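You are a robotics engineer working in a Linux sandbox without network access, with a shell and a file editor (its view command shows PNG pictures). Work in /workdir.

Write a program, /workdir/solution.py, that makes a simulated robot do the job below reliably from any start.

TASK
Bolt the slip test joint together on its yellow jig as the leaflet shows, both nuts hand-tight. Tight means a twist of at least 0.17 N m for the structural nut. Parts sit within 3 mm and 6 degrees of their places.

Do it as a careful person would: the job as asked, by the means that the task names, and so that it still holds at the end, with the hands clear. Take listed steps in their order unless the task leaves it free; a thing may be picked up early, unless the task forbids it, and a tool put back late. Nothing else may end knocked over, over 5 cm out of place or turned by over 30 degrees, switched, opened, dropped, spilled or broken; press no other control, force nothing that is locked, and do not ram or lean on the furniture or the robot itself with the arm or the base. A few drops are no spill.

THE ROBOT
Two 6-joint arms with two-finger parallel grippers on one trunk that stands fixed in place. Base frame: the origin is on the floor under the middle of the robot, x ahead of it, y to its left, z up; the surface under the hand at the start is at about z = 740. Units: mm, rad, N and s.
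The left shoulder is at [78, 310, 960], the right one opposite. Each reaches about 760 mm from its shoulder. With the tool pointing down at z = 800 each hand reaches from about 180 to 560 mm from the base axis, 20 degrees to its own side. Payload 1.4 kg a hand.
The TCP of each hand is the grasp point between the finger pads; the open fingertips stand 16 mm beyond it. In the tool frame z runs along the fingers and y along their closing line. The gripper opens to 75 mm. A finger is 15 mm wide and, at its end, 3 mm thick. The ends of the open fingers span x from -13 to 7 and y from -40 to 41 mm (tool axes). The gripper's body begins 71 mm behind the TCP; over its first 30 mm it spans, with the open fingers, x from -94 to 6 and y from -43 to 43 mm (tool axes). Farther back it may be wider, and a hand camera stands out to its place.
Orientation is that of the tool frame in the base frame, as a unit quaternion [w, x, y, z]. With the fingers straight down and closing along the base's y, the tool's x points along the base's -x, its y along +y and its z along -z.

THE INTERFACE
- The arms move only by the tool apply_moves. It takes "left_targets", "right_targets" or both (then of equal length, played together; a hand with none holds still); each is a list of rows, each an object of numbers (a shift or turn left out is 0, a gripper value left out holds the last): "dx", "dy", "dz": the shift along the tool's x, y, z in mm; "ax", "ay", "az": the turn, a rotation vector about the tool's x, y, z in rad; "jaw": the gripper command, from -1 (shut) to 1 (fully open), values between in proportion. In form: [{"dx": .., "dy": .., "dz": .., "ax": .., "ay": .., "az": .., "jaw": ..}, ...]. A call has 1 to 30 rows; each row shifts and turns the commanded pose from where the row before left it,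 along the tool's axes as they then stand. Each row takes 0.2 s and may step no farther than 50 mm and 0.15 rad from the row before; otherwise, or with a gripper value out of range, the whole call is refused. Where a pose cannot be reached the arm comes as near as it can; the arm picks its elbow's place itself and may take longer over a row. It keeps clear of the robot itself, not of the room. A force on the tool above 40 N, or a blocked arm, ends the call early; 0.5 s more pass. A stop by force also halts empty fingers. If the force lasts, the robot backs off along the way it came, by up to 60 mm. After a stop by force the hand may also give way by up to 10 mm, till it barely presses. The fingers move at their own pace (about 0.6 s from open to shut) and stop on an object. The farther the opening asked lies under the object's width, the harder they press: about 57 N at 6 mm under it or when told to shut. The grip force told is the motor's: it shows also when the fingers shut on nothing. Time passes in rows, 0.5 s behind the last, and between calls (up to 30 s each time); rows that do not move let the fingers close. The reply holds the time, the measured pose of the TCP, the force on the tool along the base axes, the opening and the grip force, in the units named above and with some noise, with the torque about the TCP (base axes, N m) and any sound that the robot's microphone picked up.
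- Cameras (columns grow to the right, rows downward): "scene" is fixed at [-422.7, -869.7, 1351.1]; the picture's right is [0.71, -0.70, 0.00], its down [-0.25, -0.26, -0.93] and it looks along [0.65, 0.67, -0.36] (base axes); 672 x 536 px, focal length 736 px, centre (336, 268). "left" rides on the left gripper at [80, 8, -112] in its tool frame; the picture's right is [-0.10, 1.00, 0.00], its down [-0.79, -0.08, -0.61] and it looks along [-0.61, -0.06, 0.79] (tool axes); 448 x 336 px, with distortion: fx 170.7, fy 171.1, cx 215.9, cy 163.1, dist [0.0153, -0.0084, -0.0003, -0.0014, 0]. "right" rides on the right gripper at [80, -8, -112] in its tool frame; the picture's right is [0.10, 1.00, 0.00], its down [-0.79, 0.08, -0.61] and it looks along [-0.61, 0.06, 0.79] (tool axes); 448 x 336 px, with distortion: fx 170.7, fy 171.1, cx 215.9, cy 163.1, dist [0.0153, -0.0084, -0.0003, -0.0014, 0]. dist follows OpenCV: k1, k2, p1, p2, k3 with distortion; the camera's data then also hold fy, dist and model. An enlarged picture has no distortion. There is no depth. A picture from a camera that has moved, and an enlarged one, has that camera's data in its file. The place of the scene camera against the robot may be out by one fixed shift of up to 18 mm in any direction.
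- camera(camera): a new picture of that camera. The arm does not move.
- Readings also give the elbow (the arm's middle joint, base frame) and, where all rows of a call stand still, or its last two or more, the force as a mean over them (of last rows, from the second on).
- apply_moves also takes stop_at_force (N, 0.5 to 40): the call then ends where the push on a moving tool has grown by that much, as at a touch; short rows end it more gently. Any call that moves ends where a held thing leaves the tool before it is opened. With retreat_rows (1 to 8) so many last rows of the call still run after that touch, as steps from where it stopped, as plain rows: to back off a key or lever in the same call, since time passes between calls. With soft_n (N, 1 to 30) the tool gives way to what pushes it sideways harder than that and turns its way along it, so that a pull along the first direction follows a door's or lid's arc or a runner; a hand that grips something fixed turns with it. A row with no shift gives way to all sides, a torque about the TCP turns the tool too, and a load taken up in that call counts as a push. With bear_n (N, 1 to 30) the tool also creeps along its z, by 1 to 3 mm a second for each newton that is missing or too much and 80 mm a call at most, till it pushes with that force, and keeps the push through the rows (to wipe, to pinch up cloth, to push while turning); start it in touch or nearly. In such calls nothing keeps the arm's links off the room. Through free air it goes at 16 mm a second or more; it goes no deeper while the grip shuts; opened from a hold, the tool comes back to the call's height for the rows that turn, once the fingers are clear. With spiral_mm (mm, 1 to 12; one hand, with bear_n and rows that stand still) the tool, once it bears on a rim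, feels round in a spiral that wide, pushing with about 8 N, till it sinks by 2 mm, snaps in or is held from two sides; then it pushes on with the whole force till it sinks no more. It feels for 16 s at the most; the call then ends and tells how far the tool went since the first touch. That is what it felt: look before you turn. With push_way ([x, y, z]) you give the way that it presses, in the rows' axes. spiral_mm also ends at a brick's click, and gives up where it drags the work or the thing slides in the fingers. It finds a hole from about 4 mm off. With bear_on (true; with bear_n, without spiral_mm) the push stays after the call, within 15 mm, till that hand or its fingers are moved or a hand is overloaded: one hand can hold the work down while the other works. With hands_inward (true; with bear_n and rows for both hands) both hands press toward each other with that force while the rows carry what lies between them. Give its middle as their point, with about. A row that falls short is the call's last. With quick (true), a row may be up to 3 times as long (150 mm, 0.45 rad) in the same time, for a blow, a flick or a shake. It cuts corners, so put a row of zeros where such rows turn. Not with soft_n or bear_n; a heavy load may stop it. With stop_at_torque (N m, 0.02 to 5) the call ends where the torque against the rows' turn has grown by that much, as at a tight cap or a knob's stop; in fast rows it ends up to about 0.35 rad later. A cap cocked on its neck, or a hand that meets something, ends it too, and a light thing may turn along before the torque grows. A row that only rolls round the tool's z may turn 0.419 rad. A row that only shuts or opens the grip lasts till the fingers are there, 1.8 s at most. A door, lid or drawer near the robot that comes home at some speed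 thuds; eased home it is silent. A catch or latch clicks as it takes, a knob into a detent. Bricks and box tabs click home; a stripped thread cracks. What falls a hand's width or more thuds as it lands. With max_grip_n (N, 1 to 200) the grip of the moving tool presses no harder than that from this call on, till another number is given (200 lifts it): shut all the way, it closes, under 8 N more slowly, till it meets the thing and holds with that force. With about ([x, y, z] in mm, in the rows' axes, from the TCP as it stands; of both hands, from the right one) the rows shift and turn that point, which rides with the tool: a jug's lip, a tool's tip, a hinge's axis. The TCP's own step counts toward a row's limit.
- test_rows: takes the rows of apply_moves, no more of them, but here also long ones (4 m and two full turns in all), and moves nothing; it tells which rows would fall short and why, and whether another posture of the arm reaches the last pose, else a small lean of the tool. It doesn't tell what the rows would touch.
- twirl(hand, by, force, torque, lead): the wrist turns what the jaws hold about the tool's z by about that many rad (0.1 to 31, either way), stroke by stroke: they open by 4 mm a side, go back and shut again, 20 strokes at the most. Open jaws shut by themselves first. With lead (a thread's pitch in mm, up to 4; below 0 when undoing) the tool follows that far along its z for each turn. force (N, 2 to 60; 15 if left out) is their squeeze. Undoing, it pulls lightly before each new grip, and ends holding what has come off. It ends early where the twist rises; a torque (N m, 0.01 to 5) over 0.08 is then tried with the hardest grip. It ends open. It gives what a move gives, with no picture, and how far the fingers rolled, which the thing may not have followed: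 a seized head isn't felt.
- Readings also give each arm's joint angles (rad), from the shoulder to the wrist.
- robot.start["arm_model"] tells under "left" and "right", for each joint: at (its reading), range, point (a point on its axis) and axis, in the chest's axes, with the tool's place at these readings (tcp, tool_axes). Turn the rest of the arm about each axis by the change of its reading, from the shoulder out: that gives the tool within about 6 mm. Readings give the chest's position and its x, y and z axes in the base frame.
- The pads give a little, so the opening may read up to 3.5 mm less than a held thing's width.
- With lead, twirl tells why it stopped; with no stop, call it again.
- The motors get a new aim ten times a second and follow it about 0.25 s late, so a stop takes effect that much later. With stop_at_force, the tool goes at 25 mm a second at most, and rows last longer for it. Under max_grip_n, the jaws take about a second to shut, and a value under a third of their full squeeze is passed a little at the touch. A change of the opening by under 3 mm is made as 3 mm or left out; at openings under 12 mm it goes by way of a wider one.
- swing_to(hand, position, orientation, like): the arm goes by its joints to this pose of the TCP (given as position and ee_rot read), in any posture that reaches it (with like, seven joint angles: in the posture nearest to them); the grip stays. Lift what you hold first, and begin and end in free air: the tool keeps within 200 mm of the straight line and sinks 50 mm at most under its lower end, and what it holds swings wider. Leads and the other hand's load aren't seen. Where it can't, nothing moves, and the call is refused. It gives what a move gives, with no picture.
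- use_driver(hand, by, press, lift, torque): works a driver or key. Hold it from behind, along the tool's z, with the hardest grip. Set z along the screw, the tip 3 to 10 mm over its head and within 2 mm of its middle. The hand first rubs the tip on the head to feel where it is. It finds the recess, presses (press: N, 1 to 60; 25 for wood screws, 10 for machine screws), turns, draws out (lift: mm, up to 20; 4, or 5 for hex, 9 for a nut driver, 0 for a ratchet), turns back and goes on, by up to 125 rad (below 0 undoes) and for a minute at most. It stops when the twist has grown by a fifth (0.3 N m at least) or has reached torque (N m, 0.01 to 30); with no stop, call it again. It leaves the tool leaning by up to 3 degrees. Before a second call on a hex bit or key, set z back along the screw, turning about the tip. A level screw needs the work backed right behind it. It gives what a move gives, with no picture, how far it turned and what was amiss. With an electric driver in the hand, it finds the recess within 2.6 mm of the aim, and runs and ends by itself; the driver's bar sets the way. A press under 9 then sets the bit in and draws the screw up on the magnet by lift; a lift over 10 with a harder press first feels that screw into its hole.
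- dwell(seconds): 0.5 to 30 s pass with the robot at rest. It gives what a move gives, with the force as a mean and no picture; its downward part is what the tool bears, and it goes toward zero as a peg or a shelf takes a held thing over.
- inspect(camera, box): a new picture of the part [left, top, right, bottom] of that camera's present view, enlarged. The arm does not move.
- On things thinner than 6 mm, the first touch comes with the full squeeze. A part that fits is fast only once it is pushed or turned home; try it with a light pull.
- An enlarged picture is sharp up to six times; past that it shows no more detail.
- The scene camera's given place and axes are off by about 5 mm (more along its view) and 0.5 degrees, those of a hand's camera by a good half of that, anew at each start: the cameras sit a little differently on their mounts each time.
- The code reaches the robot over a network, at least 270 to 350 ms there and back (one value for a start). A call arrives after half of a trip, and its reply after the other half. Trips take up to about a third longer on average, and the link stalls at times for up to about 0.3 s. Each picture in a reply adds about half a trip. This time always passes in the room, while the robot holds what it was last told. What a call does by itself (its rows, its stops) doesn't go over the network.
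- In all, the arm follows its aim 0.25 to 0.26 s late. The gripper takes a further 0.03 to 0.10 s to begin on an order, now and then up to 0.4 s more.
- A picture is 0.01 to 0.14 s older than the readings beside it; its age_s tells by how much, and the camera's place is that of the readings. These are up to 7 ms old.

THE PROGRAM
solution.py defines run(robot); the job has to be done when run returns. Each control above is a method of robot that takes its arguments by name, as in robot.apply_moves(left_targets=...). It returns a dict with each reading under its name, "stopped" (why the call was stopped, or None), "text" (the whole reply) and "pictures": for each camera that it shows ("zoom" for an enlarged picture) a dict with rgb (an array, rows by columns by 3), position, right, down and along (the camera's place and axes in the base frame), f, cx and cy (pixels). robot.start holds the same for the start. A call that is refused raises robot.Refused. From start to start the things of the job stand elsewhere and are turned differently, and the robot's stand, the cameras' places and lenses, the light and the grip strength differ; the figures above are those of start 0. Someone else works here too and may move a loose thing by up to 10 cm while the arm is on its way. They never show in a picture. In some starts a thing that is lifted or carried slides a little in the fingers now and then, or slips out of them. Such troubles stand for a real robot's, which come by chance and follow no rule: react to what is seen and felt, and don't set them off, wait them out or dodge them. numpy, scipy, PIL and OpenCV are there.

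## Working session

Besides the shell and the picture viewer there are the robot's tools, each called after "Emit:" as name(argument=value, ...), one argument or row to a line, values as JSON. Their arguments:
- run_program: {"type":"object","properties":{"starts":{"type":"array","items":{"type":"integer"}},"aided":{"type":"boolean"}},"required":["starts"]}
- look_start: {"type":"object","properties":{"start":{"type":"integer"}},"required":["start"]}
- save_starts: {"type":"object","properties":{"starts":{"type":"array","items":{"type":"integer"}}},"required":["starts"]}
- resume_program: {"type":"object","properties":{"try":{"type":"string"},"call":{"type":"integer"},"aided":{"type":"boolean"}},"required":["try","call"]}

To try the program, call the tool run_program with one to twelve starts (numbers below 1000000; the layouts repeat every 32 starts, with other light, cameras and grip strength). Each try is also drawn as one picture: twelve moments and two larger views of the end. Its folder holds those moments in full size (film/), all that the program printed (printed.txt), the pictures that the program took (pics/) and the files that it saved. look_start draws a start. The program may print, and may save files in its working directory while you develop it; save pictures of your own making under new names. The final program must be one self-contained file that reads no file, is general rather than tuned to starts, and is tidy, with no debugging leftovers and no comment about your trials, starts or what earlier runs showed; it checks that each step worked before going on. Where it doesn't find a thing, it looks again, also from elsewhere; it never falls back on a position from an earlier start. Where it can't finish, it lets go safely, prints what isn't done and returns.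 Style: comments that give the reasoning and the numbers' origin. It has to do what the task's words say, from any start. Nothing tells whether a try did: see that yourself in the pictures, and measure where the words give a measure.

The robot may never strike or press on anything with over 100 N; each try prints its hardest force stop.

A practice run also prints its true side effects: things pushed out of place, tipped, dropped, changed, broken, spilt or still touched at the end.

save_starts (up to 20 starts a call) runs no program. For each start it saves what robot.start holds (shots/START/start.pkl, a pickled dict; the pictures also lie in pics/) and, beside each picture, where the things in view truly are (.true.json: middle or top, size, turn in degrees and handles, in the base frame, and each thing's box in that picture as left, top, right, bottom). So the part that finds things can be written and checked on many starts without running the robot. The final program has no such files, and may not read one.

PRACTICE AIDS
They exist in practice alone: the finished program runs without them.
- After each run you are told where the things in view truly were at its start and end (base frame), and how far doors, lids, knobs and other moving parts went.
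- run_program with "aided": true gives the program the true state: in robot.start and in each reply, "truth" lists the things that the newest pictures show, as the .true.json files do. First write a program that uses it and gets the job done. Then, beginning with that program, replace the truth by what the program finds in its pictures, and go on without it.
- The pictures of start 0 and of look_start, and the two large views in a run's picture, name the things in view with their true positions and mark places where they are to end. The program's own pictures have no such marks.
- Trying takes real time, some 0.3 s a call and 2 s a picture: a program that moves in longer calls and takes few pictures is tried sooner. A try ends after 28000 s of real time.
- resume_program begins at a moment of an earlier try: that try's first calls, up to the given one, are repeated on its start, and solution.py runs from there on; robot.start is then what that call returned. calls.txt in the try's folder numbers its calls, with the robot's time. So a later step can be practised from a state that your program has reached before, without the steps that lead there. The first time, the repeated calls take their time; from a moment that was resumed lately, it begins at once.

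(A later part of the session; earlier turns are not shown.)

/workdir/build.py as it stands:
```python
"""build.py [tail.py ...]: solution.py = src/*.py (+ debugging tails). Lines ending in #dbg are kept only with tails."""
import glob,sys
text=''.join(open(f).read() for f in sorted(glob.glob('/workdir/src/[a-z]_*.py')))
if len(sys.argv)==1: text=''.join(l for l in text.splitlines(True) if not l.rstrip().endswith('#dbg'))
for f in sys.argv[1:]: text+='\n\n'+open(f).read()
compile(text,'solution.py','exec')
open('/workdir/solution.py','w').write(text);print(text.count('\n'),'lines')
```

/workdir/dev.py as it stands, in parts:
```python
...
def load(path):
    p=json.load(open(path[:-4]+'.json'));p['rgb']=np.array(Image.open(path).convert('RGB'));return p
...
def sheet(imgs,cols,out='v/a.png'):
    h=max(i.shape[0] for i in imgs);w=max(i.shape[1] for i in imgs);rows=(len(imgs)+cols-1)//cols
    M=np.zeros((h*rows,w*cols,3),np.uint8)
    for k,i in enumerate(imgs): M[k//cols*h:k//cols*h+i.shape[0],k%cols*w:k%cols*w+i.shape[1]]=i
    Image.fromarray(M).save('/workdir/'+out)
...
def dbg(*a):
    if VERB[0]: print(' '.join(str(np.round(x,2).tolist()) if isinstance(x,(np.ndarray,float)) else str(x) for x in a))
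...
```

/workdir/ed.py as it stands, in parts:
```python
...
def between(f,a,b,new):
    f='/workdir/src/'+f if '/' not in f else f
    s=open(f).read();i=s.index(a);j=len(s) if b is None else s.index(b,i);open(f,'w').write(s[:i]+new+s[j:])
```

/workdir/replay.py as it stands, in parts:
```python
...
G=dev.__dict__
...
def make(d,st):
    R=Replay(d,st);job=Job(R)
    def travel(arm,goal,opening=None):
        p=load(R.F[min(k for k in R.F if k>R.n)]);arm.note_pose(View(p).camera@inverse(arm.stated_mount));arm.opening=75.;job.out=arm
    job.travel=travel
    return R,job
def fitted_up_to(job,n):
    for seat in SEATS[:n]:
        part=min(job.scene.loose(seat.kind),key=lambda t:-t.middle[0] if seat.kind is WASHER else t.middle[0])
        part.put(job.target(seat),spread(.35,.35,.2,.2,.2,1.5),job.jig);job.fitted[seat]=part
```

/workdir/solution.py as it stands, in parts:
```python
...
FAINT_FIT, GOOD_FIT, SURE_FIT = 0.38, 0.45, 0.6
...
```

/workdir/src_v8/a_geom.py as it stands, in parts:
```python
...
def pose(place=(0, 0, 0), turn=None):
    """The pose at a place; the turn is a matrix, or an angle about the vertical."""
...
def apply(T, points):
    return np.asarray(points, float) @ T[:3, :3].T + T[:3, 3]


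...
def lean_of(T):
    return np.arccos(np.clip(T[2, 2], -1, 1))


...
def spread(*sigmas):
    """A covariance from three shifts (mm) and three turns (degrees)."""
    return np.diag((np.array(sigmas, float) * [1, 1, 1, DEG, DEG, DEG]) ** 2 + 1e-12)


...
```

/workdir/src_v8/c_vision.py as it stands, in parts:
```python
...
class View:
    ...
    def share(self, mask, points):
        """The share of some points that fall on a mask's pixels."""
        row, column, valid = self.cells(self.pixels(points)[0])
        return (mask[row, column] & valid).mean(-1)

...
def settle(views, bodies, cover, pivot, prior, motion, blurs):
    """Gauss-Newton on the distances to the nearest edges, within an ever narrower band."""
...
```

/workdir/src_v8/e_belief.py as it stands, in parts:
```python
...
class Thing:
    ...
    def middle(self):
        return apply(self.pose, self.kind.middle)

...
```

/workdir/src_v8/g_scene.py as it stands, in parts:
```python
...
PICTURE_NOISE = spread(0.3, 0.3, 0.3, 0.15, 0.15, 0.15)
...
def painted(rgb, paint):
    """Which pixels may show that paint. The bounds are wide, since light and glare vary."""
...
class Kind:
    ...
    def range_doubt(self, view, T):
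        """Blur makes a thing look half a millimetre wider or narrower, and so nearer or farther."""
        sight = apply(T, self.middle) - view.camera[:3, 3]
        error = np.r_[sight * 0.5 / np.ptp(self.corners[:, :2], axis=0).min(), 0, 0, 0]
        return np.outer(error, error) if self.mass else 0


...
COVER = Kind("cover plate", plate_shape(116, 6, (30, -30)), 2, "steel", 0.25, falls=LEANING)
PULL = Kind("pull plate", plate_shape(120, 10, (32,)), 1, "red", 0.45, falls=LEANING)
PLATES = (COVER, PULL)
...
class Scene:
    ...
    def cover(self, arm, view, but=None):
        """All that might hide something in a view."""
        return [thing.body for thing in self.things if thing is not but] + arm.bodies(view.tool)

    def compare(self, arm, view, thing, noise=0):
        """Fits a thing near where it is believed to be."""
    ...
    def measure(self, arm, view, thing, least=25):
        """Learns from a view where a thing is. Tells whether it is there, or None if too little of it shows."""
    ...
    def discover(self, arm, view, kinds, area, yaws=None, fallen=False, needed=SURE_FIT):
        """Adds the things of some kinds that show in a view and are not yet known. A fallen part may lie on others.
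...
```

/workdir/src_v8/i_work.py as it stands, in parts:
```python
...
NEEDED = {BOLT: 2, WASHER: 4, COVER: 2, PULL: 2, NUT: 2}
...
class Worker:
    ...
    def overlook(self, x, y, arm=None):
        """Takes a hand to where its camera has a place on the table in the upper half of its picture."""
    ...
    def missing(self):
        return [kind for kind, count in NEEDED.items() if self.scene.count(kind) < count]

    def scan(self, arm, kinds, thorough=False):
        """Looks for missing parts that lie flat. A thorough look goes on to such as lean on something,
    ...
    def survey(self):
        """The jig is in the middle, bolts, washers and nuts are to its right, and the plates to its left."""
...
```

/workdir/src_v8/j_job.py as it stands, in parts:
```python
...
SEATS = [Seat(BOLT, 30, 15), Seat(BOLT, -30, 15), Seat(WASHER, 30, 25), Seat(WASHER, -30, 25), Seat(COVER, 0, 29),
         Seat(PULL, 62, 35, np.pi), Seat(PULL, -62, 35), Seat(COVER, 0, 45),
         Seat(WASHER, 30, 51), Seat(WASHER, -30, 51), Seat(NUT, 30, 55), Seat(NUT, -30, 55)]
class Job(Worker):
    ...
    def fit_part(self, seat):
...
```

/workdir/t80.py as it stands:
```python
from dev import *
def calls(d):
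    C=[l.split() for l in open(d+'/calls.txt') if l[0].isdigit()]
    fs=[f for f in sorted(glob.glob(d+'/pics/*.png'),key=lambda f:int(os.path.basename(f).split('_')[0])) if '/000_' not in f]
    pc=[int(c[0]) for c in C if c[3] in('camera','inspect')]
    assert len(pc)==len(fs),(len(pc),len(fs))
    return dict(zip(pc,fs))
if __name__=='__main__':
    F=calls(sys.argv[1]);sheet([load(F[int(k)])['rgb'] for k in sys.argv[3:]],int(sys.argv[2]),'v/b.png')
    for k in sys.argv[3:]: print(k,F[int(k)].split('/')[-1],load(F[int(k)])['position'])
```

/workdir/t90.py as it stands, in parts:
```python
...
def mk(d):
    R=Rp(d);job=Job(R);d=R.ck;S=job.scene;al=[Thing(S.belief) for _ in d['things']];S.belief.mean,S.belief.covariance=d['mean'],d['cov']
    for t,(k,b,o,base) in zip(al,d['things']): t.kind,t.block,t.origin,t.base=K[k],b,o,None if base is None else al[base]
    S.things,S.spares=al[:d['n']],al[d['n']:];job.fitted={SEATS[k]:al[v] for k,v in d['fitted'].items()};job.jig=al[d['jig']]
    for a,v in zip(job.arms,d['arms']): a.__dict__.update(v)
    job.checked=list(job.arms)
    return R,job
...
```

```bash
cd /workdir && cat > t92.py <<'E'
from replay import *
st=int(sys.argv[1]);R,job=make(f'runs/026_start{st}',st)
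fmt=lambda a:' '.join(str(np.round(x,2).tolist()) if isinstance(x,(np.ndarray,float)) else str(x) for x in a)
def d(*a):
    if a[0] in('  new','  closer','   identify') or a[0]=='   cand' and 'plate' in a[1] and a[2]>.3: print(R.n,fmt(a))
G['dbg']=d
job.survey();print([(t.kind.name,t.middle.round().tolist()) for t in job.scene.things if t.kind in PLATES])
if len(sys.argv)>2:
    fitted_up_to(job,5);R.n=156;print(job.missing())
    for _ in range(6):
        k=min(k for k in R.F if k>R.n)
        job.scan(job.overlook(490,0,job.left if R.F[k].endswith('left.png') else job.right)[0],NEEDED,True)
        if not job.missing(): break
E
python t92.py 1018 2>&1 | cut -c1-150 | tail -50
```

```text
23    cand pull plate 0.79 189 [671.71, 282.63, 760.51] 0.36 
23    cand pull plate 0.73 187 [671.52, 282.62, 760.64] 0.33 
23    cand pull plate 0.77 243 [592.46, 277.46, 760.78] 0.27 
23    cand pull plate 0.72 187 [671.66, 282.63, 760.54] 0.32 
23    cand pull plate 0.71 188 [671.42, 282.58, 760.72] 0.33 
23    cand pull plate 0.77 189 [671.58, 282.61, 760.6] 0.37 
23    identify pull plate [1.0, 0.91, 0.62]
23   new pull plate q 0.79 [669.08, 282.79, 763.4] 0.0 0.03 
23    identify pull plate [0.98, 0.89, 0.51]
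23   new pull plate q 0.77 [590.97, 277.7, 763.45] -179.93 0.01 
28    cand cover plate 0.83 273 [511.83, 272.88, 760.33] 0.11 
28    cand pull plate 0.73 196 [590.18, 277.99, 762.96] 0.16 
28    cand pull plate 0.63 250 [508.65, 275.71, 762.1] 0.38 
28    cand pull plate 0.61 252 [508.63, 269.82, 762.59] 0.44 
28    cand pull plate 0.67 198 [590.14, 277.97, 762.99] 0.14 
28    identify cover plate [1.03, 0.81, 0.97]
28   new cover plate q 0.83 [510.46, 272.9, 762.11] 0.0 0.02 
28    identify pull plate [0.96, 0.86, 0.55]
28   new pull plate q 0.73 [589.26, 277.47, 764.04] -179.93 0.01 
30    cand pull plate 0.43 114 [612.95, 312.27, 768.1] 4.45 fallen
30    cand pull plate 0.79 115 [613.79, 270.88, 776.86] 37.62 fallen
30    cand pull plate 0.76 163 [607.85, 272.57, 785.32] 30.92 fallen
30    cand pull plate 0.74 120 [612.45, 291.54, 777.14] 37.31 fallen
30    cand pull plate 0.8 87 [656.85, 280.19, 780.65] 48.41 fallen
30    cand pull plate 0.76 171 [618.7, 293.99, 771.74] 37.83 fallen
30    cand pull plate 0.53 221 [511.8, 327.53, 764.12] 15.84 fallen
30    cand pull plate 0.87 86 [651.54, 279.64, 780.61] 17.56 fallen
30    cand pull plate 0.56 426 [411.0, 258.28, 793.56] 7.94 fallen
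30    cand pull plate 0.62 124 [619.81, 293.36, 782.21] 23.23 fallen
30    cand pull plate 0.39 209 [523.1, 222.1, 766.98] 15.18 fallen
30    cand pull plate 0.79 115 [612.37, 271.34, 777.95] 37.63 fallen
30    cand pull plate 0.79 117 [607.18, 271.74, 782.05] 37.76 fallen
30    cand pull plate 0.73 169 [607.02, 289.36, 785.26] 30.81 fallen
30    cand pull plate 0.76 167 [618.83, 294.09, 771.65] 37.79 fallen
30    cand pull plate 0.58 125 [624.18, 274.72, 777.47] 26.06 fallen
30    cand pull plate 0.8 91 [649.15, 284.57, 782.42] 17.36 fallen
30    cand pull plate 0.57 432 [409.58, 278.02, 794.13] 7.51 fallen
30    identify pull plate [0.88, 0.86, 0.98]
30   new cover plate q 0.76 [612.79, 291.35, 777.57] 3.75 38.06 fallen
30    cand pull plate 0.36 229 [505.56, 211.82, 769.41] 3.61 fallen
30    cand pull plate 0.43 394 [448.41, 225.14, 789.28] 19.86 fallen
30    cand pull plate 0.35 137 [531.01, 246.61, 786.41] 15.57 fallen
30    cand pull plate 0.55 141 [544.45, 245.37, 774.97] 12.42 fallen
30    cand pull plate 0.5 140 [547.8, 240.21, 812.72] 20.29 fallen
30    cand pull plate 0.48 235 [534.39, 230.46, 787.35] 21.31 fallen
30    cand pull plate 0.48 115 [562.34, 240.35, 810.08] 21.47 fallen
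30    cand pull plate 0.39 388 [450.42, 224.12, 785.79] 5.53 fallen
30    cand pull plate 0.91 68 [669.43, 283.02, 765.14] 7.95 fallen
30    cand pull plate 0.36 282 [511.64, 323.48, 779.81] 20.88 fallen
[('cover plate', [431.0, 268.0, 761.0]), ('cover plate', [509.0, 273.0, 762.0]), ('pull plate', [588.0, 278.0, 764.0]), ('cover plate', [613.0, 291.0,
```

```bash
cd /workdir && python t92.py 1018 x > /tmp/o.txt 2>&1; grep -v "fallen$" /tmp/o.txt | awk '!($2=="cand" && $5<0.6)' | cut -c1-220 | head -70; grep "new.*fallen\|closer" /tmp/o.txt | cut -c1-150
```

```text
3   new jig q 0.76 [544.41, 8.26, 762.39] 0.0 0.02 
5   new tray q 0.81 [560.07, -253.32, 748.89] 0.0 0.02 
5   new tub q 0.85 [605.51, -482.28, 815.42] 0.0 0.11 
6   new washer q 0.91 [540.43, -182.97, 758.91] 0.0 0.01 
6   new washer q 0.89 [541.18, -253.21, 758.87] 0.0 0.01 
6   new nut q 0.87 [581.72, -322.78, 753.44] 0.0 0.01 
6   new nut q 0.85 [491.46, -323.83, 753.44] 0.0 0.01 
6   new washer q 0.83 [471.02, -254.0, 758.76] 0.0 0.01 
6   new washer q 0.82 [470.41, -183.72, 758.79] 0.0 0.01 
11   new bolt q 0.78 [702.92, -266.1, 767.63] 20.38 0.01 
11   new bolt q 0.78 [626.74, -341.23, 774.63] 50.95 0.03 
13   new leaflet q 0.87 [797.87, -16.68, 865.46] 0.0 0.01 
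17   new rack q 0.65 [563.26, 276.02, 749.1] 5.0 0.14 
18    cand cover plate 0.71 321 [431.81, 267.22, 759.39] 0.13 
18    cand cover plate 0.75 245 [511.31, 272.36, 758.95] 0.18 
18    cand cover plate 0.7 321 [431.82, 267.21, 759.37] 0.13 
18    cand pull plate 0.62 223 [508.06, 275.27, 760.89] 0.47 
18    cand pull plate 0.61 295 [430.33, 264.6, 760.82] 0.5 
18    cand pull plate 0.63 294 [430.67, 269.59, 759.39] 0.27 
18    cand pull plate 0.6 227 [507.85, 269.26, 761.68] 0.54 
18    identify cover plate [0.96, 0.8, 0.99]
18   new pull plate q 0.75 [511.02, 272.26, 763.09] 0.0 0.15 
18    identify cover plate [0.91, 0.82, 0.79]
18   new cover plate q 0.71 [430.55, 267.39, 761.4] 0.0 0.04 
23    cand pull plate 0.79 189 [671.71, 282.63, 760.51] 0.36 
23    cand pull plate 0.73 187 [671.52, 282.62, 760.64] 0.33 
23    cand pull plate 0.77 243 [592.46, 277.46, 760.78] 0.27 
23    cand pull plate 0.72 187 [671.66, 282.63, 760.54] 0.32 
23    cand pull plate 0.71 188 [671.42, 282.58, 760.72] 0.33 
23    cand pull plate 0.77 189 [671.58, 282.61, 760.6] 0.37 
23    identify pull plate [1.0, 0.91, 0.62]
23   new pull plate q 0.79 [669.08, 282.79, 763.4] 0.0 0.03 
23    identify pull plate [0.98, 0.89, 0.51]
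23   new pull plate q 0.77 [590.97, 277.7, 763.45] -179.93 0.01 
28    cand cover plate 0.83 273 [511.83, 272.88, 760.33] 0.11 
28    cand pull plate 0.73 196 [590.18, 277.99, 762.96] 0.16 
28    cand pull plate 0.63 250 [508.65, 275.71, 762.1] 0.38 
28    cand pull plate 0.61 252 [508.63, 269.82, 762.59] 0.44 
28    cand pull plate 0.67 198 [590.14, 277.97, 762.99] 0.14 
28    identify cover plate [1.03, 0.81, 0.97]
28   new cover plate q 0.83 [510.46, 272.9, 762.11] 0.0 0.02 
28    identify pull plate [0.96, 0.86, 0.55]
28   new pull plate q 0.73 [589.26, 277.47, 764.04] -179.93 0.01 
30    identify pull plate [0.88, 0.86, 0.98]
[('cover plate', [431.0, 268.0, 761.0]), ('cover plate', [509.0, 273.0, 762.0]), ('pull plate', [588.0, 278.0, 764.0]), ('cover plate', [613.0, 291.0, 778.0])]
[<dev.Kind object at 0x7f54548b8c50>]
160    identify pull plate [0.87, 0.87, 0.93]
Traceback (most recent call last):
  File "/workdir/t92.py", line 12, in <module>
    job.scan(job.overlook(490,0,job.left if R.F[k].endswith('left.png') else job.right)[0],NEEDED,True)
    ~~~~~~~~^^^^^^^^^^^^^^^^^^^^^^^^^^^^^^^^^^^^^^^^^^^^^^^^^^^^^^^^^^^^^^^^^^^^^^^^^^^^^^^^^^^^^^^^^^^
  File "/workdir/src/i_work.py", line 160, in scan
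    view = arm.close_up(place + kind.radius * np.r_[np.eye(3), -np.eye(3)], 10)
  File "/workdir/src/f_arm.py", line 240, in close_up
    return self.photo([*(middle - half), *(middle + half)])
           ~~~~~~~~~~^^^^^^^^^^^^^^^^^^^^^^^^^^^^^^^^^^^^^^
  File "/workdir/src/f_arm.py", line 217, in photo
    picture = self.robot.inspect(camera=self.side, box=[float(v) for v in box])["pictures"]["zoom"]
              ~~~~~~~~~~~~~~~~~~^^^^^^^^^^^^^^^^^^^^^^^^^^^^^^^^^^^^^^^^^^^^^^^
  File "/workdir/replay.py", line 14, in inspect
    def inspect(s,camera,box): p=s.pic();assert 'dist' not in p,s.n;return {'pictures':{'zoom':p}}
                                                ^^^^^^^^^^^^^^^
AssertionError: 162
30   new cover plate q 0.76 [612.79, 291.35, 777.57] 3.75 38.06 fallen
160   new cover plate q 0.76 [428.25, 266.53, 763.58] 3.08 1.07 fallen
```

```bash
cd /workdir && python t80.py runs/026_start1018 3 $(awk '$1>=18 && $1<=34 && ($4=="inspect"||$4=="camera"){printf "%s ",$1}' runs/026_start1018/calls.txt | cut -d' ' -f1-9)
```

```text
18 024_zoom.png [296.3, 275.4, 1040.4]
19 025_zoom.png [296.2, 275.5, 1040.4]
20 027_zoom.png [296.2, 275.5, 1040.4]
22 030_left.png [335.8, 277.0, 992.3]
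23 031_zoom.png [335.8, 277.0, 992.3]
24 032_zoom.png [335.6, 277.0, 992.3]
25 034_zoom.png [335.6, 277.0, 992.3]
27 037_left.png [305.8, 271.2, 1023.8]
28 038_zoom.png [305.7, 271.2, 1023.8]
```

View /workdir/v/b.png

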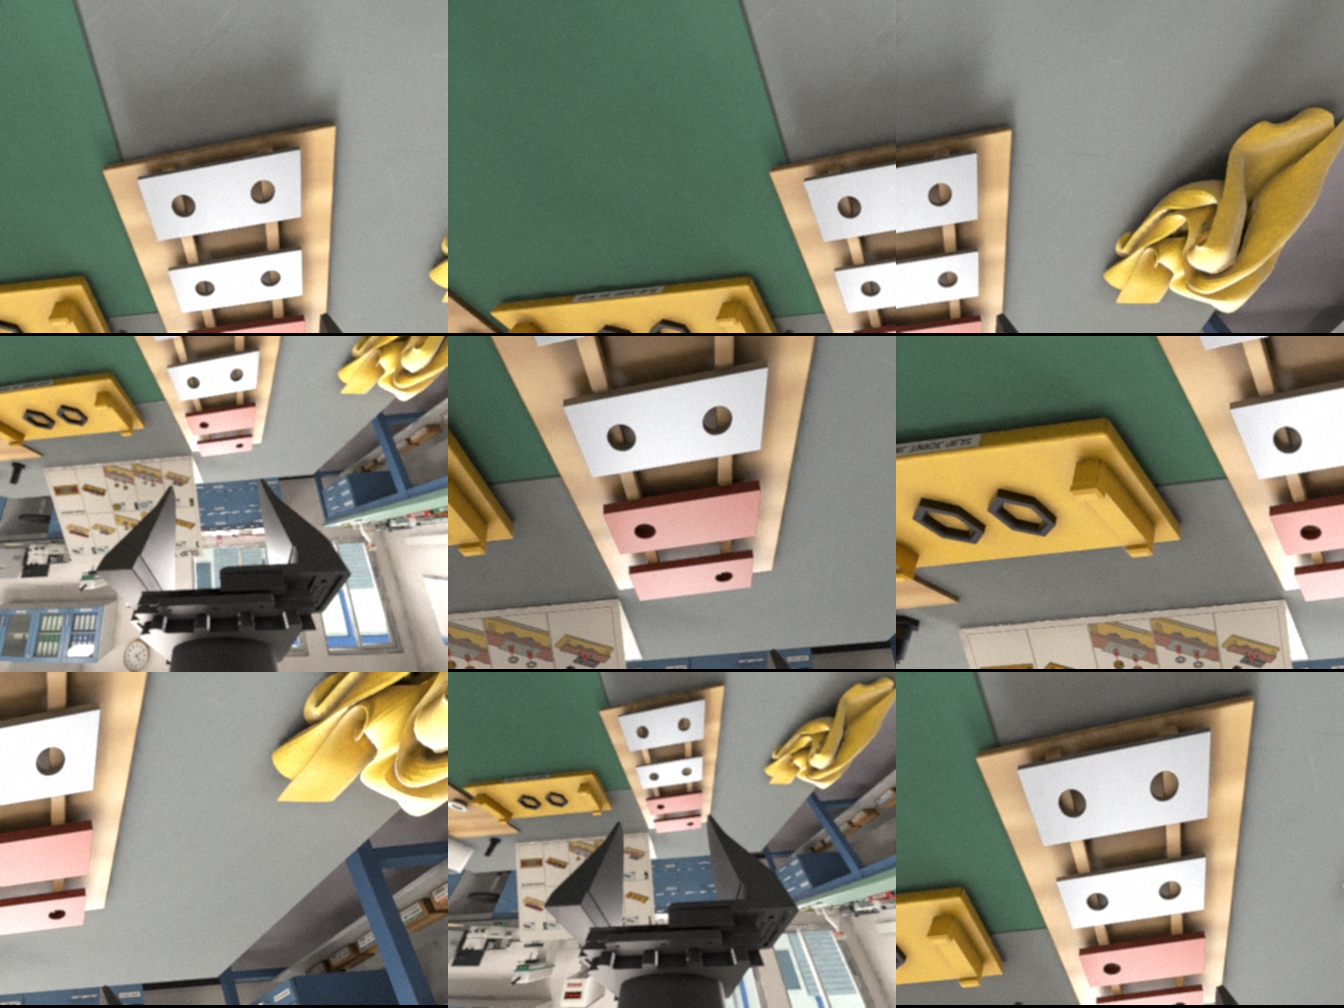

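Emit:
save_starts(
  starts=[1016,1017,1019,1020,1021,1022,1023,1024,1025,1026,1027],
)

```text
shots/1016: start.pkl, pics/000_scene.true.json, pics/000_right.true.json, pics/000_left.true.json
shots/1017: start.pkl, pics/000_scene.true.json, pics/000_right.true.json, pics/000_left.true.json
shots/1019: start.pkl, pics/000_scene.true.json, pics/000_right.true.json, pics/000_left.true.json
shots/1020: start.pkl, pics/000_scene.true.json, pics/000_right.true.json, pics/000_left.true.json
shots/1021: start.pkl, pics/000_scene.true.json, pics/000_right.true.json, pics/000_left.true.json
shots/1022: start.pkl, pics/000_scene.true.json, pics/000_right.true.json, pics/000_left.true.json
shots/1023: start.pkl, pics/000_scene.true.json, pics/000_right.true.json, pics/000_left.true.json
shots/1024: start.pkl, pics/000_scene.true.json, pics/000_right.true.json, pics/000_left.true.json
shots/1025: start.pkl, pics/000_scene.true.json, pics/000_right.true.json, pics/000_left.true.json
shots/1026: start.pkl, pics/000_scene.true.json, pics/000_right.true.json, pics/000_left.true.json
shots/1027: start.pkl, pics/000_scene.true.json, pics/000_right.true.json, pics/000_left.true.json
```

```bash
cd /workdir && python - <<'E'
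from t80 import *
ims=[]
for s,k in ((1016,212),(1016,285),(1017,323),(1019,206),(1026,379),(1026,450),(1027,397),(1018,503)):
    F=calls(f'runs/026_start{s}');p=load(F[k]);print(s,k,(k-1) in F and F[k-1][-9:],p['cx'],p['cy']);ims.append(cv2.resize(p['rgb'],(300,224)))
sheet(ims,4,'v/b.png')
E
sed -n '/^class Shape/,/def outline/p' src/a_geom.py | grep -n "bore" 
```

```text
1016 212 False 238.1 361.5
1016 285 _left.png 223.1 359.5
1017 323 False 320.1 342.6
1019 206 _left.png 225.1 359.8
1026 379 False 144.6 348.3
1026 450 False 202.9 343.6
1027 397 False 238.3 341.0
1018 503 right.png 223.1 359.5
13:        self.bores = None  # the rims of its holes, as a shape of their own
83:    def bore(self, x, y, diameter, low, high):
85:        self.bores = self.bores or Shape(self.step)
87:        for shape in (self, self.bores):
```

```bash
cd /workdir && python - <<'E'
from t80 import *
ims=[]
for s,k in ((1016,285),(1019,206),(1018,503)):
    F=calls(f'runs/026_start{s}');ks=[j for j in F if j<=k][-6:];print(s,ks)
    ims+=[cv2.resize(load(F[j])['rgb'],(300,224)) for j in ks if j!=k-1]
    print([l.strip() for l in open(f'runs/026_start{s}/calls.txt')][ks[2]-1:k])
sheet(ims,5,'v/b.png')
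E
```

```text
1016 [270, 272, 274, 276, 284, 285]
['274 529.5 s inspect', '275 532.4 s apply_moves', '276 532.7 s inspect', '277 535.4 s apply_moves', '278 538.2 s apply_moves', '279 539.3 s apply_moves', '280 540.5 s apply_moves', '281 547.8 s apply_moves', '282 549.1 s apply_moves', '283 553.2 s apply_moves', '284 553.6 s camera', '285 554.3 s inspect']
1019 [196, 198, 200, 203, 205, 206]
['200 386.2 s inspect', '201 388.4 s apply_moves', '202 391.0 s apply_moves', '203 391.4 s inspect', '204 400.6 s apply_moves', '205 400.9 s camera', '206 401.6 s inspect']
1018 [494, 495, 497, 498, 502, 503]
['497 1098.9 s inspect', '498 1099.9 s inspect', '499 1101.8 s apply_moves', '500 1104.2 s apply_moves', '501 1107.0 s apply_moves', '502 1107.3 s camera', '503 1107.9 s inspect']
```

View /workdir/v/b.png

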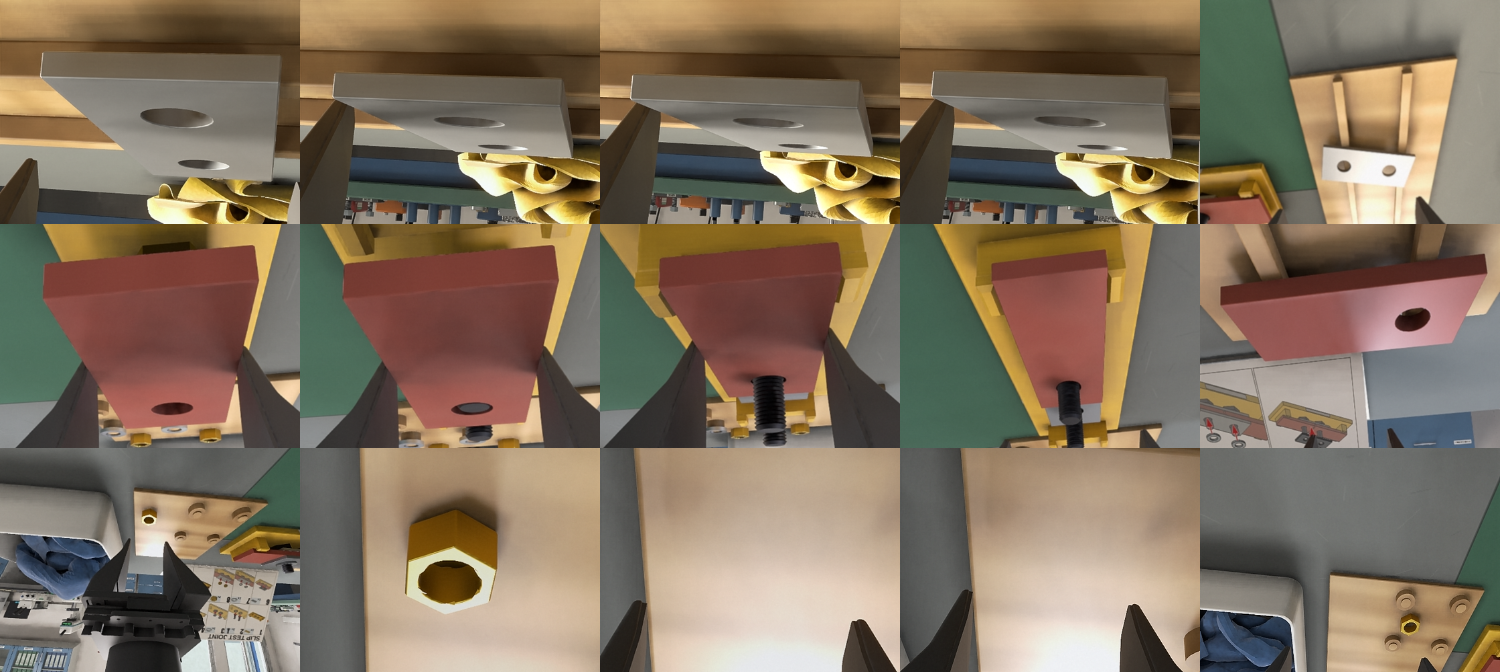

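```bash
cd /workdir && cat > t93.py <<'E'
"""identify statistics on recorded surveys"""
from replay import *
out=[]
def identify(self,arm,view,plate):
    known,origin=plate.kind,plate.origin;rows=[]
    for kind,o in ((known,origin),(PULL,origin@pose(turn=np.pi)),(COVER if known is PULL else PULL,origin)):
        plate.kind,plate.origin=kind,o
        paint=view.share(painted(view.rgb,kind.paint),apply(plate.pose,kind.spots))
        noise=kind.range_doubt(view,plate.pose)+(0 if kind is known else spread(3,3,3,0,0,0))
        r=self.compare(arm,view,plate,noise);T=r.motion@plate.pose
        b=settle([view],[(kind.shape.bores,T)],self.cover(arm,view,plate)+[(kind.shape,T)],T[:3,3],PICTURE_NOISE,np.eye(4),[(1.0,)])
        x=plate.middle[0];hole=apply(T,[0,32,0])[1]-T[1,3]
        true=(kind is COVER) if x<550 else (kind is PULL and (hole<0)==(x<630))
        rows.append((true,r.quality,r.count,paint,b.quality,b.count))
    plate.kind,plate.origin=known,origin
    if lean_of(plate.pose)<.1: out.append((st,R.n,round(x),rows))
    return old(self,arm,view,plate)
old=Scene.identify;Scene.identify=identify
for d in sorted(glob.glob('runs/02[016]_start*'))[int(sys.argv[1])::2]:
    st=int(d[-4:]);R,job=make(d,st);job.search=lambda *a:None
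    try: job.survey()
    except AssertionError: print('diverged',st)
pickle.dump(out,open(f'/tmp/id{sys.argv[1]}.pkl','wb'))
E
(OMP_NUM_THREADS=1 python t93.py 0 & OMP_NUM_THREADS=1 python t93.py 1; wait) 2>&1 | tail; cat > t94.py <<'E'
import pickle,numpy as np
O=sum((pickle.load(open(f'/tmp/id{k}.pkl','rb')) for k in (0,1)),[])
for w in (0,.3,.5,.8):
    M=[]
    for st,n,x,rows in O:
        a=np.array(rows,float)
        if not a[:,0].any(): print('no true',st,n,x);continue
        s=a[:,1]+.15*a[:,3]+[.03,0,0]+w*a[:,5]*(a[:,4]-.35)/max(a[:,5].max(),1)
        M.append((round(s[a[:,0]>0].max()-s[a[:,0]==0].max(),2),st,n,x))
    M.sort();print(w,len(M),[(float(m[0]),)+m[1:] for m in M[:8]])
E
python t94.py
```

```text
Still running in the background as job /tmp/bash_jobs.1000/250a4d52a074 (pid 15315).
```

```bash
cat /tmp/bash_jobs.1000/250a4d52a074/stdout /tmp/bash_jobs.1000/250a4d52a074/stderr
```

```text
diverged 1015
diverged 1020
0 104 [(-0.03, 1018, 18, 508), (-0.0, 1000, 18, 508), (0.04, 1003, 18, 508), (0.06, 1027, 18, 508), (0.07, 1010, 18, 512), (0.08, 1007, 23, 668), (0.09, 1004, 15, 521), (0.09, 1006, 23, 672)]
0.3 104 [(0.04, 1018, 18, 508), (0.08, 1000, 18, 508), (0.15, 1003, 18, 508), (0.15, 1009, 23, 668), (0.15, 1018, 23, 668), (0.16, 1000, 23, 663), (0.16, 1011, 23, 672), (0.16, 1016, 18, 436)]
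0.5 104 [(0.08, 1018, 18, 508), (0.14, 1000, 18, 508), (0.18, 1018, 23, 668), (0.2, 1000, 23, 663), (0.2, 1009, 23, 668), (0.2, 1011, 23, 672), (0.2, 1016, 18, 436), (0.2, 1016, 18, 508)]
0.8 104 [(0.15, 1018, 18, 508), (0.22, 1000, 18, 508), (0.24, 1018, 23, 668), (0.26, 1000, 23, 663), (0.26, 1009, 23, 668), (0.26, 1016, 18, 508), (0.27, 1011, 23, 672), (0.27, 1016, 18, 436)]
```

```bash
cd /workdir && python - <<'E'
from ed import *
between('g_scene.py','    def identify(self, arm, view, plate):','    def measure(self','''    def bores(self, arm, view, kind, T, but=None):
        """How well the rims of a part's holes alone fit at a pose."""
        cover = self.cover(arm, view, but) + [(kind.shape, T)]
        return settle([view], [(kind.shape.bores, T)], cover, T[:3, 3], PICTURE_NOISE, np.eye(4), [(1.0,)])

    def identify(self, arm, view, plate):
        """Plates look alike in glare or half hidden, so a loose one is tried as either kind and either way round."""
        known, origin, trials = plate.kind, plate.origin, []
        ways = ((known, origin), (PULL, origin @ pose(turn=np.pi)), (COVER if known is PULL else PULL, origin))
        for plate.kind, plate.origin in ways:
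            noise = plate.kind.range_doubt(view, plate.pose) + (plate.kind is not known) * spread(3, 3, 3, 0, 0, 0)
            result = self.compare(arm, view, plate, noise)
            paint = view.share(painted(view.rgb, plate.kind.paint), apply(plate.pose, plate.kind.spots))
            trials.append((result, paint, self.bores(arm, view, plate.kind, result.motion @ plate.pose, plate)))
        # A pull plate's outline and hole fit a cover nearly as well, so each hole that shows counts on its own.
        most = max(holes.count for _, _, holes in trials) + 1
        scores = np.array([result.quality + 0.15 * paint + 0.7 * holes.evidence / most for result, paint, holes in trials])
        dbg("   identify", known.name, scores)  #dbg
        # It takes a clear view to overrule what is known.
        scores[1:] -= [0.03 if result.quality > SURE_FIT and result.count > 100 else np.inf for result, _, _ in trials[1:]]
        plate.kind, plate.origin = ways[scores.argmax()]
        return trials[scores.argmax()][0]

''')
between('g_scene.py','        if kind.shape.bores is None or merit > 0.8:','    def discover(','''        return kind.shape.bores is None or merit > 0.8 or self.bores(arm, view, kind, T).quality > 0.4

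''')
E
python build.py && python lint.py; awk 'length>120' solution.py
```

```text
2429 lines
unused def run
long 1311 123 scores = np.array([result.quality + 0.15 * paint +
long 1313 123 scores[1:] -= [0.03 if result.quality > SURE_FIT a
        scores = np.array([result.quality + 0.15 * paint + 0.7 * holes.evidence / most for result, paint, holes in trials])
        scores[1:] -= [0.03 if result.quality > SURE_FIT and result.count > 100 else np.inf for result, _, _ in trials[1:]]
```

```bash
cd /workdir && python - <<'E'
from ed import *
between('g_scene.py','    def identify(self, arm, view, plate):','    def measure(self','''    def identify(self, arm, view, plate):
        """Plates look alike in glare or half hidden, so a loose one is tried as either kind and either way round."""
        known, origin = plate.kind, plate.origin
        ways = ((known, origin), (PULL, origin @ pose(turn=np.pi)), (COVER if known is PULL else PULL, origin))
        results, holes, scores = [], [], []
        for kind, origin in ways:
            plate.kind, plate.origin = kind, origin
            noise = kind.range_doubt(view, plate.pose) + (0 if kind is known else spread(3, 3, 3, 0, 0, 0))
            result = self.compare(arm, view, plate, noise)
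            paint = view.share(painted(view.rgb, kind.paint), apply(plate.pose, kind.spots))
            # It takes a clear view to overrule what is known.
            bar = 0 if not results else 0.03 if result.quality > SURE_FIT and result.count > 100 else np.inf
            results.append(result)
            holes.append(self.bores(arm, view, kind, result.motion @ plate.pose, plate))
            scores.append(result.quality + 0.15 * paint - bar)
        # A pull plate's outline and hole fit a cover nearly as well, so each hole that shows counts on its own.
        most = max(40, *(rims.count for rims in holes))
        best = np.argmax([score + 0.7 * rims.evidence / most for score, rims in zip(scores, holes)])
        dbg("   identify", known.name, np.array([s + 0.7 * r.evidence / most for s, r in zip(scores, holes)]))  #dbg
        plate.kind, plate.origin = ways[best]
        return results[best]

''')
E
python build.py && python lint.py; (timeout 500 python t92.py 1018 2>&1 | grep "identify\|new.*plate\|^\[" | cut -c1-200) & (timeout 500 python mock.py 7 2>&1 | tail -2); wait
```

```text
2433 lines
unused def run
18    identify cover plate [1.17, 0.85, 1.04]
18   new cover plate q 0.75 [509.72, 272.5, 761.29] 0.0 0.01 
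18    identify cover plate [1.16, 0.9, 0.62]
18   new cover plate q 0.71 [430.98, 267.39, 761.36] 0.0 0.01 
23    identify pull plate [1.03, 0.79, -inf]
23   new pull plate q 0.79 [669.31, 282.75, 763.45] 0.0 0.01 
23    identify pull plate [1.01, 0.76, -inf]
23   new pull plate q 0.77 [590.92, 277.69, 763.5] -179.93 0.01 
[('cover plate', [511.0, 273.0, 761.0]), ('cover plate', [432.0, 268.0, 761.0]), ('pull plate', [670.0, 283.0, 763.0]), ('pull plate', [591.0, 278.0, 763.0])]
7 done 12 time 1012 calls 433 pics 204 min margin 0.136 real 65
```

```bash
cd /workdir && cat > t95.py <<'E'
"""deterministic replay of a recorded run from ck5 on; logs identify"""
from t90 import *
d=sys.argv[1];R,job=mk(d);R.n=R.ck['call']
def step(name):
    def f(**kw):
        R.n+=1;n,_,r=R.L[R.n]
        if n!=name: print('diverged at',R.n);os._exit(0)
        if 'file' in r: r=dict(r,pictures={k:load(r['file']) for k in r['pictures']})
        return r
    return f
R.apply_moves,R.camera,R.inspect=map(step,('apply_moves','camera','inspect'))
job.out=next((a for a in job.arms if a.side==R.ck['out']),None)
G['dbg']=lambda *a:a[0]=='   identify' and print(d[-4:],R.n,a[1],np.round(a[2],2),flush=True)
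for seat in SEATS[5:8]: job.misses=0;job.fit_part(seat)
E
ls -d runs/019_start*; for s in 299 306; do OMP_NUM_THREADS=1 timeout 500 python t95.py runs/019_start$s > /tmp/o$s.txt 2>&1 & done; wait; for s in 307 314; do OMP_NUM_THREADS=1 timeout 250 python t95.py runs/019_start$s > /tmp/o$s.txt 2>&1 & done; wait; cat /tmp/o299.txt /tmp/o306.txt /tmp/o307.txt /tmp/o314.txt | cut -c1-100 | paste - - | head -50
```

```text
runs/019_start299
runs/019_start301
runs/019_start302
runs/019_start306
runs/019_start307
runs/019_start309
runs/019_start314
runs/019_start316
t299 153 pull plate [1.14 0.71 0.56]	t299 155 pull plate [1.09 0.66 0.52]
t299 157 pull plate [1.03 0.62 -inf]	t299 181 pull plate [1.21 0.82 -inf]
t299 183 pull plate [1.22 0.88 -inf]	t299 185 pull plate [1.26 0.89 0.68]
t299 188 pull plate [1.19 0.82 -inf]	t299 191 pull plate [1.12 0.77 -inf]
t299 193 pull plate [1.09 0.71 0.67]	t299 195 pull plate [1.09 0.7  -inf]
t299 218 cover plate [1.21 0.68 0.77]	t299 220 cover plate [1.17 -inf 0.75]
t299 222 cover plate [1.25 0.69 0.72]	t306 151 pull plate [1.16 0.73 -inf]
t306 153 pull plate [1.1  0.71 -inf]	t306 155 pull plate [1.05 0.63 -inf]
t306 157 pull plate [1.01 0.59 -inf]	t306 179 pull plate [1.23 0.87 -inf]
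t306 181 pull plate [1.23 0.87 -inf]	t306 183 pull plate [1.25 0.87 0.68]
t306 186 pull plate [1.23 0.88 -inf]	t306 189 pull plate [1.3  0.87 0.65]
t306 191 pull plate [1.27 0.84 -inf]	t306 193 pull plate [1.23 0.81 -inf]
t306 204 pull plate [1.32 0.88 0.61]	t306 208 pull plate [1.13 0.69 0.53]
t306 210 pull plate [1.11 0.69 -inf]	t306 212 pull plate [1.11 0.73 -inf]
t306 235 cover plate [1.29 -inf -inf]	t306 237 cover plate [1.27 -inf -inf]
t306 239 cover plate [1.28 0.81 0.74]	t307 154 pull plate [1.1  0.71 -inf]
t307 156 pull plate [1.04 0.67 -inf]	t307 158 pull plate [1.01 0.64 -inf]
t307 180 pull plate [1.21 0.81 -inf]	t307 182 pull plate [1.21 0.87 0.65]
t307 184 pull plate [1.2  0.9  0.69]	t307 187 pull plate [1.18 0.82 -inf]
t307 190 pull plate [1.16 0.82 -inf]	t307 192 pull plate [1.12 0.76 -inf]
t307 194 pull plate [1.08 0.73 -inf]	t307 205 pull plate [1.17 0.83 -inf]
t307 209 pull plate [1.12 0.68 0.53]	t307 211 pull plate [1.04 0.75 -inf]
t307 213 pull plate [1.17 0.79 -inf]	t307 236 cover plate [1.44 0.91 0.87]
t307 238 cover plate [1.37 0.94 0.73]	t307 240 cover plate [1.3  0.94 0.76]
t307 242 cover plate [1.3  0.93 0.74]	t307 253 cover plate [1.4  0.88 0.85]
t307 257 cover plate [1.21 0.78 0.86]	t307 259 cover plate [1.2  0.78 0.69]
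t307 261 cover plate [1.23 0.76 0.75]	t314 152 pull plate [1.08 0.69 0.5 ]
t314 154 pull plate [1.04 0.65 -inf]	t314 156 pull plate [1.02 0.67 -inf]
t314 178 pull plate [1.15 0.8  -inf]	t314 180 pull plate [1.12 0.82 -inf]
t314 182 pull plate [1.13 0.8  -inf]	t314 185 pull plate [1.07 0.73 -inf]
t314 188 pull plate [1.08 0.77 -inf]	t314 190 pull plate [1.06 0.71 0.6 ]
t314 192 pull plate [0.96 0.63 -inf]	t314 214 cover plate [1.15 0.82 0.75]
t314 216 cover plate [1.15 0.65 0.73]	t314 218 cover plate [1.19 0.77 0.82]
```

```bash
cd /workdir && python build.py && python lint.py; grep -c "dbg" solution.py; cp solution.py final_v9.py && cp -r src src_v9
```

```text
2433 lines
unused def run
0
```

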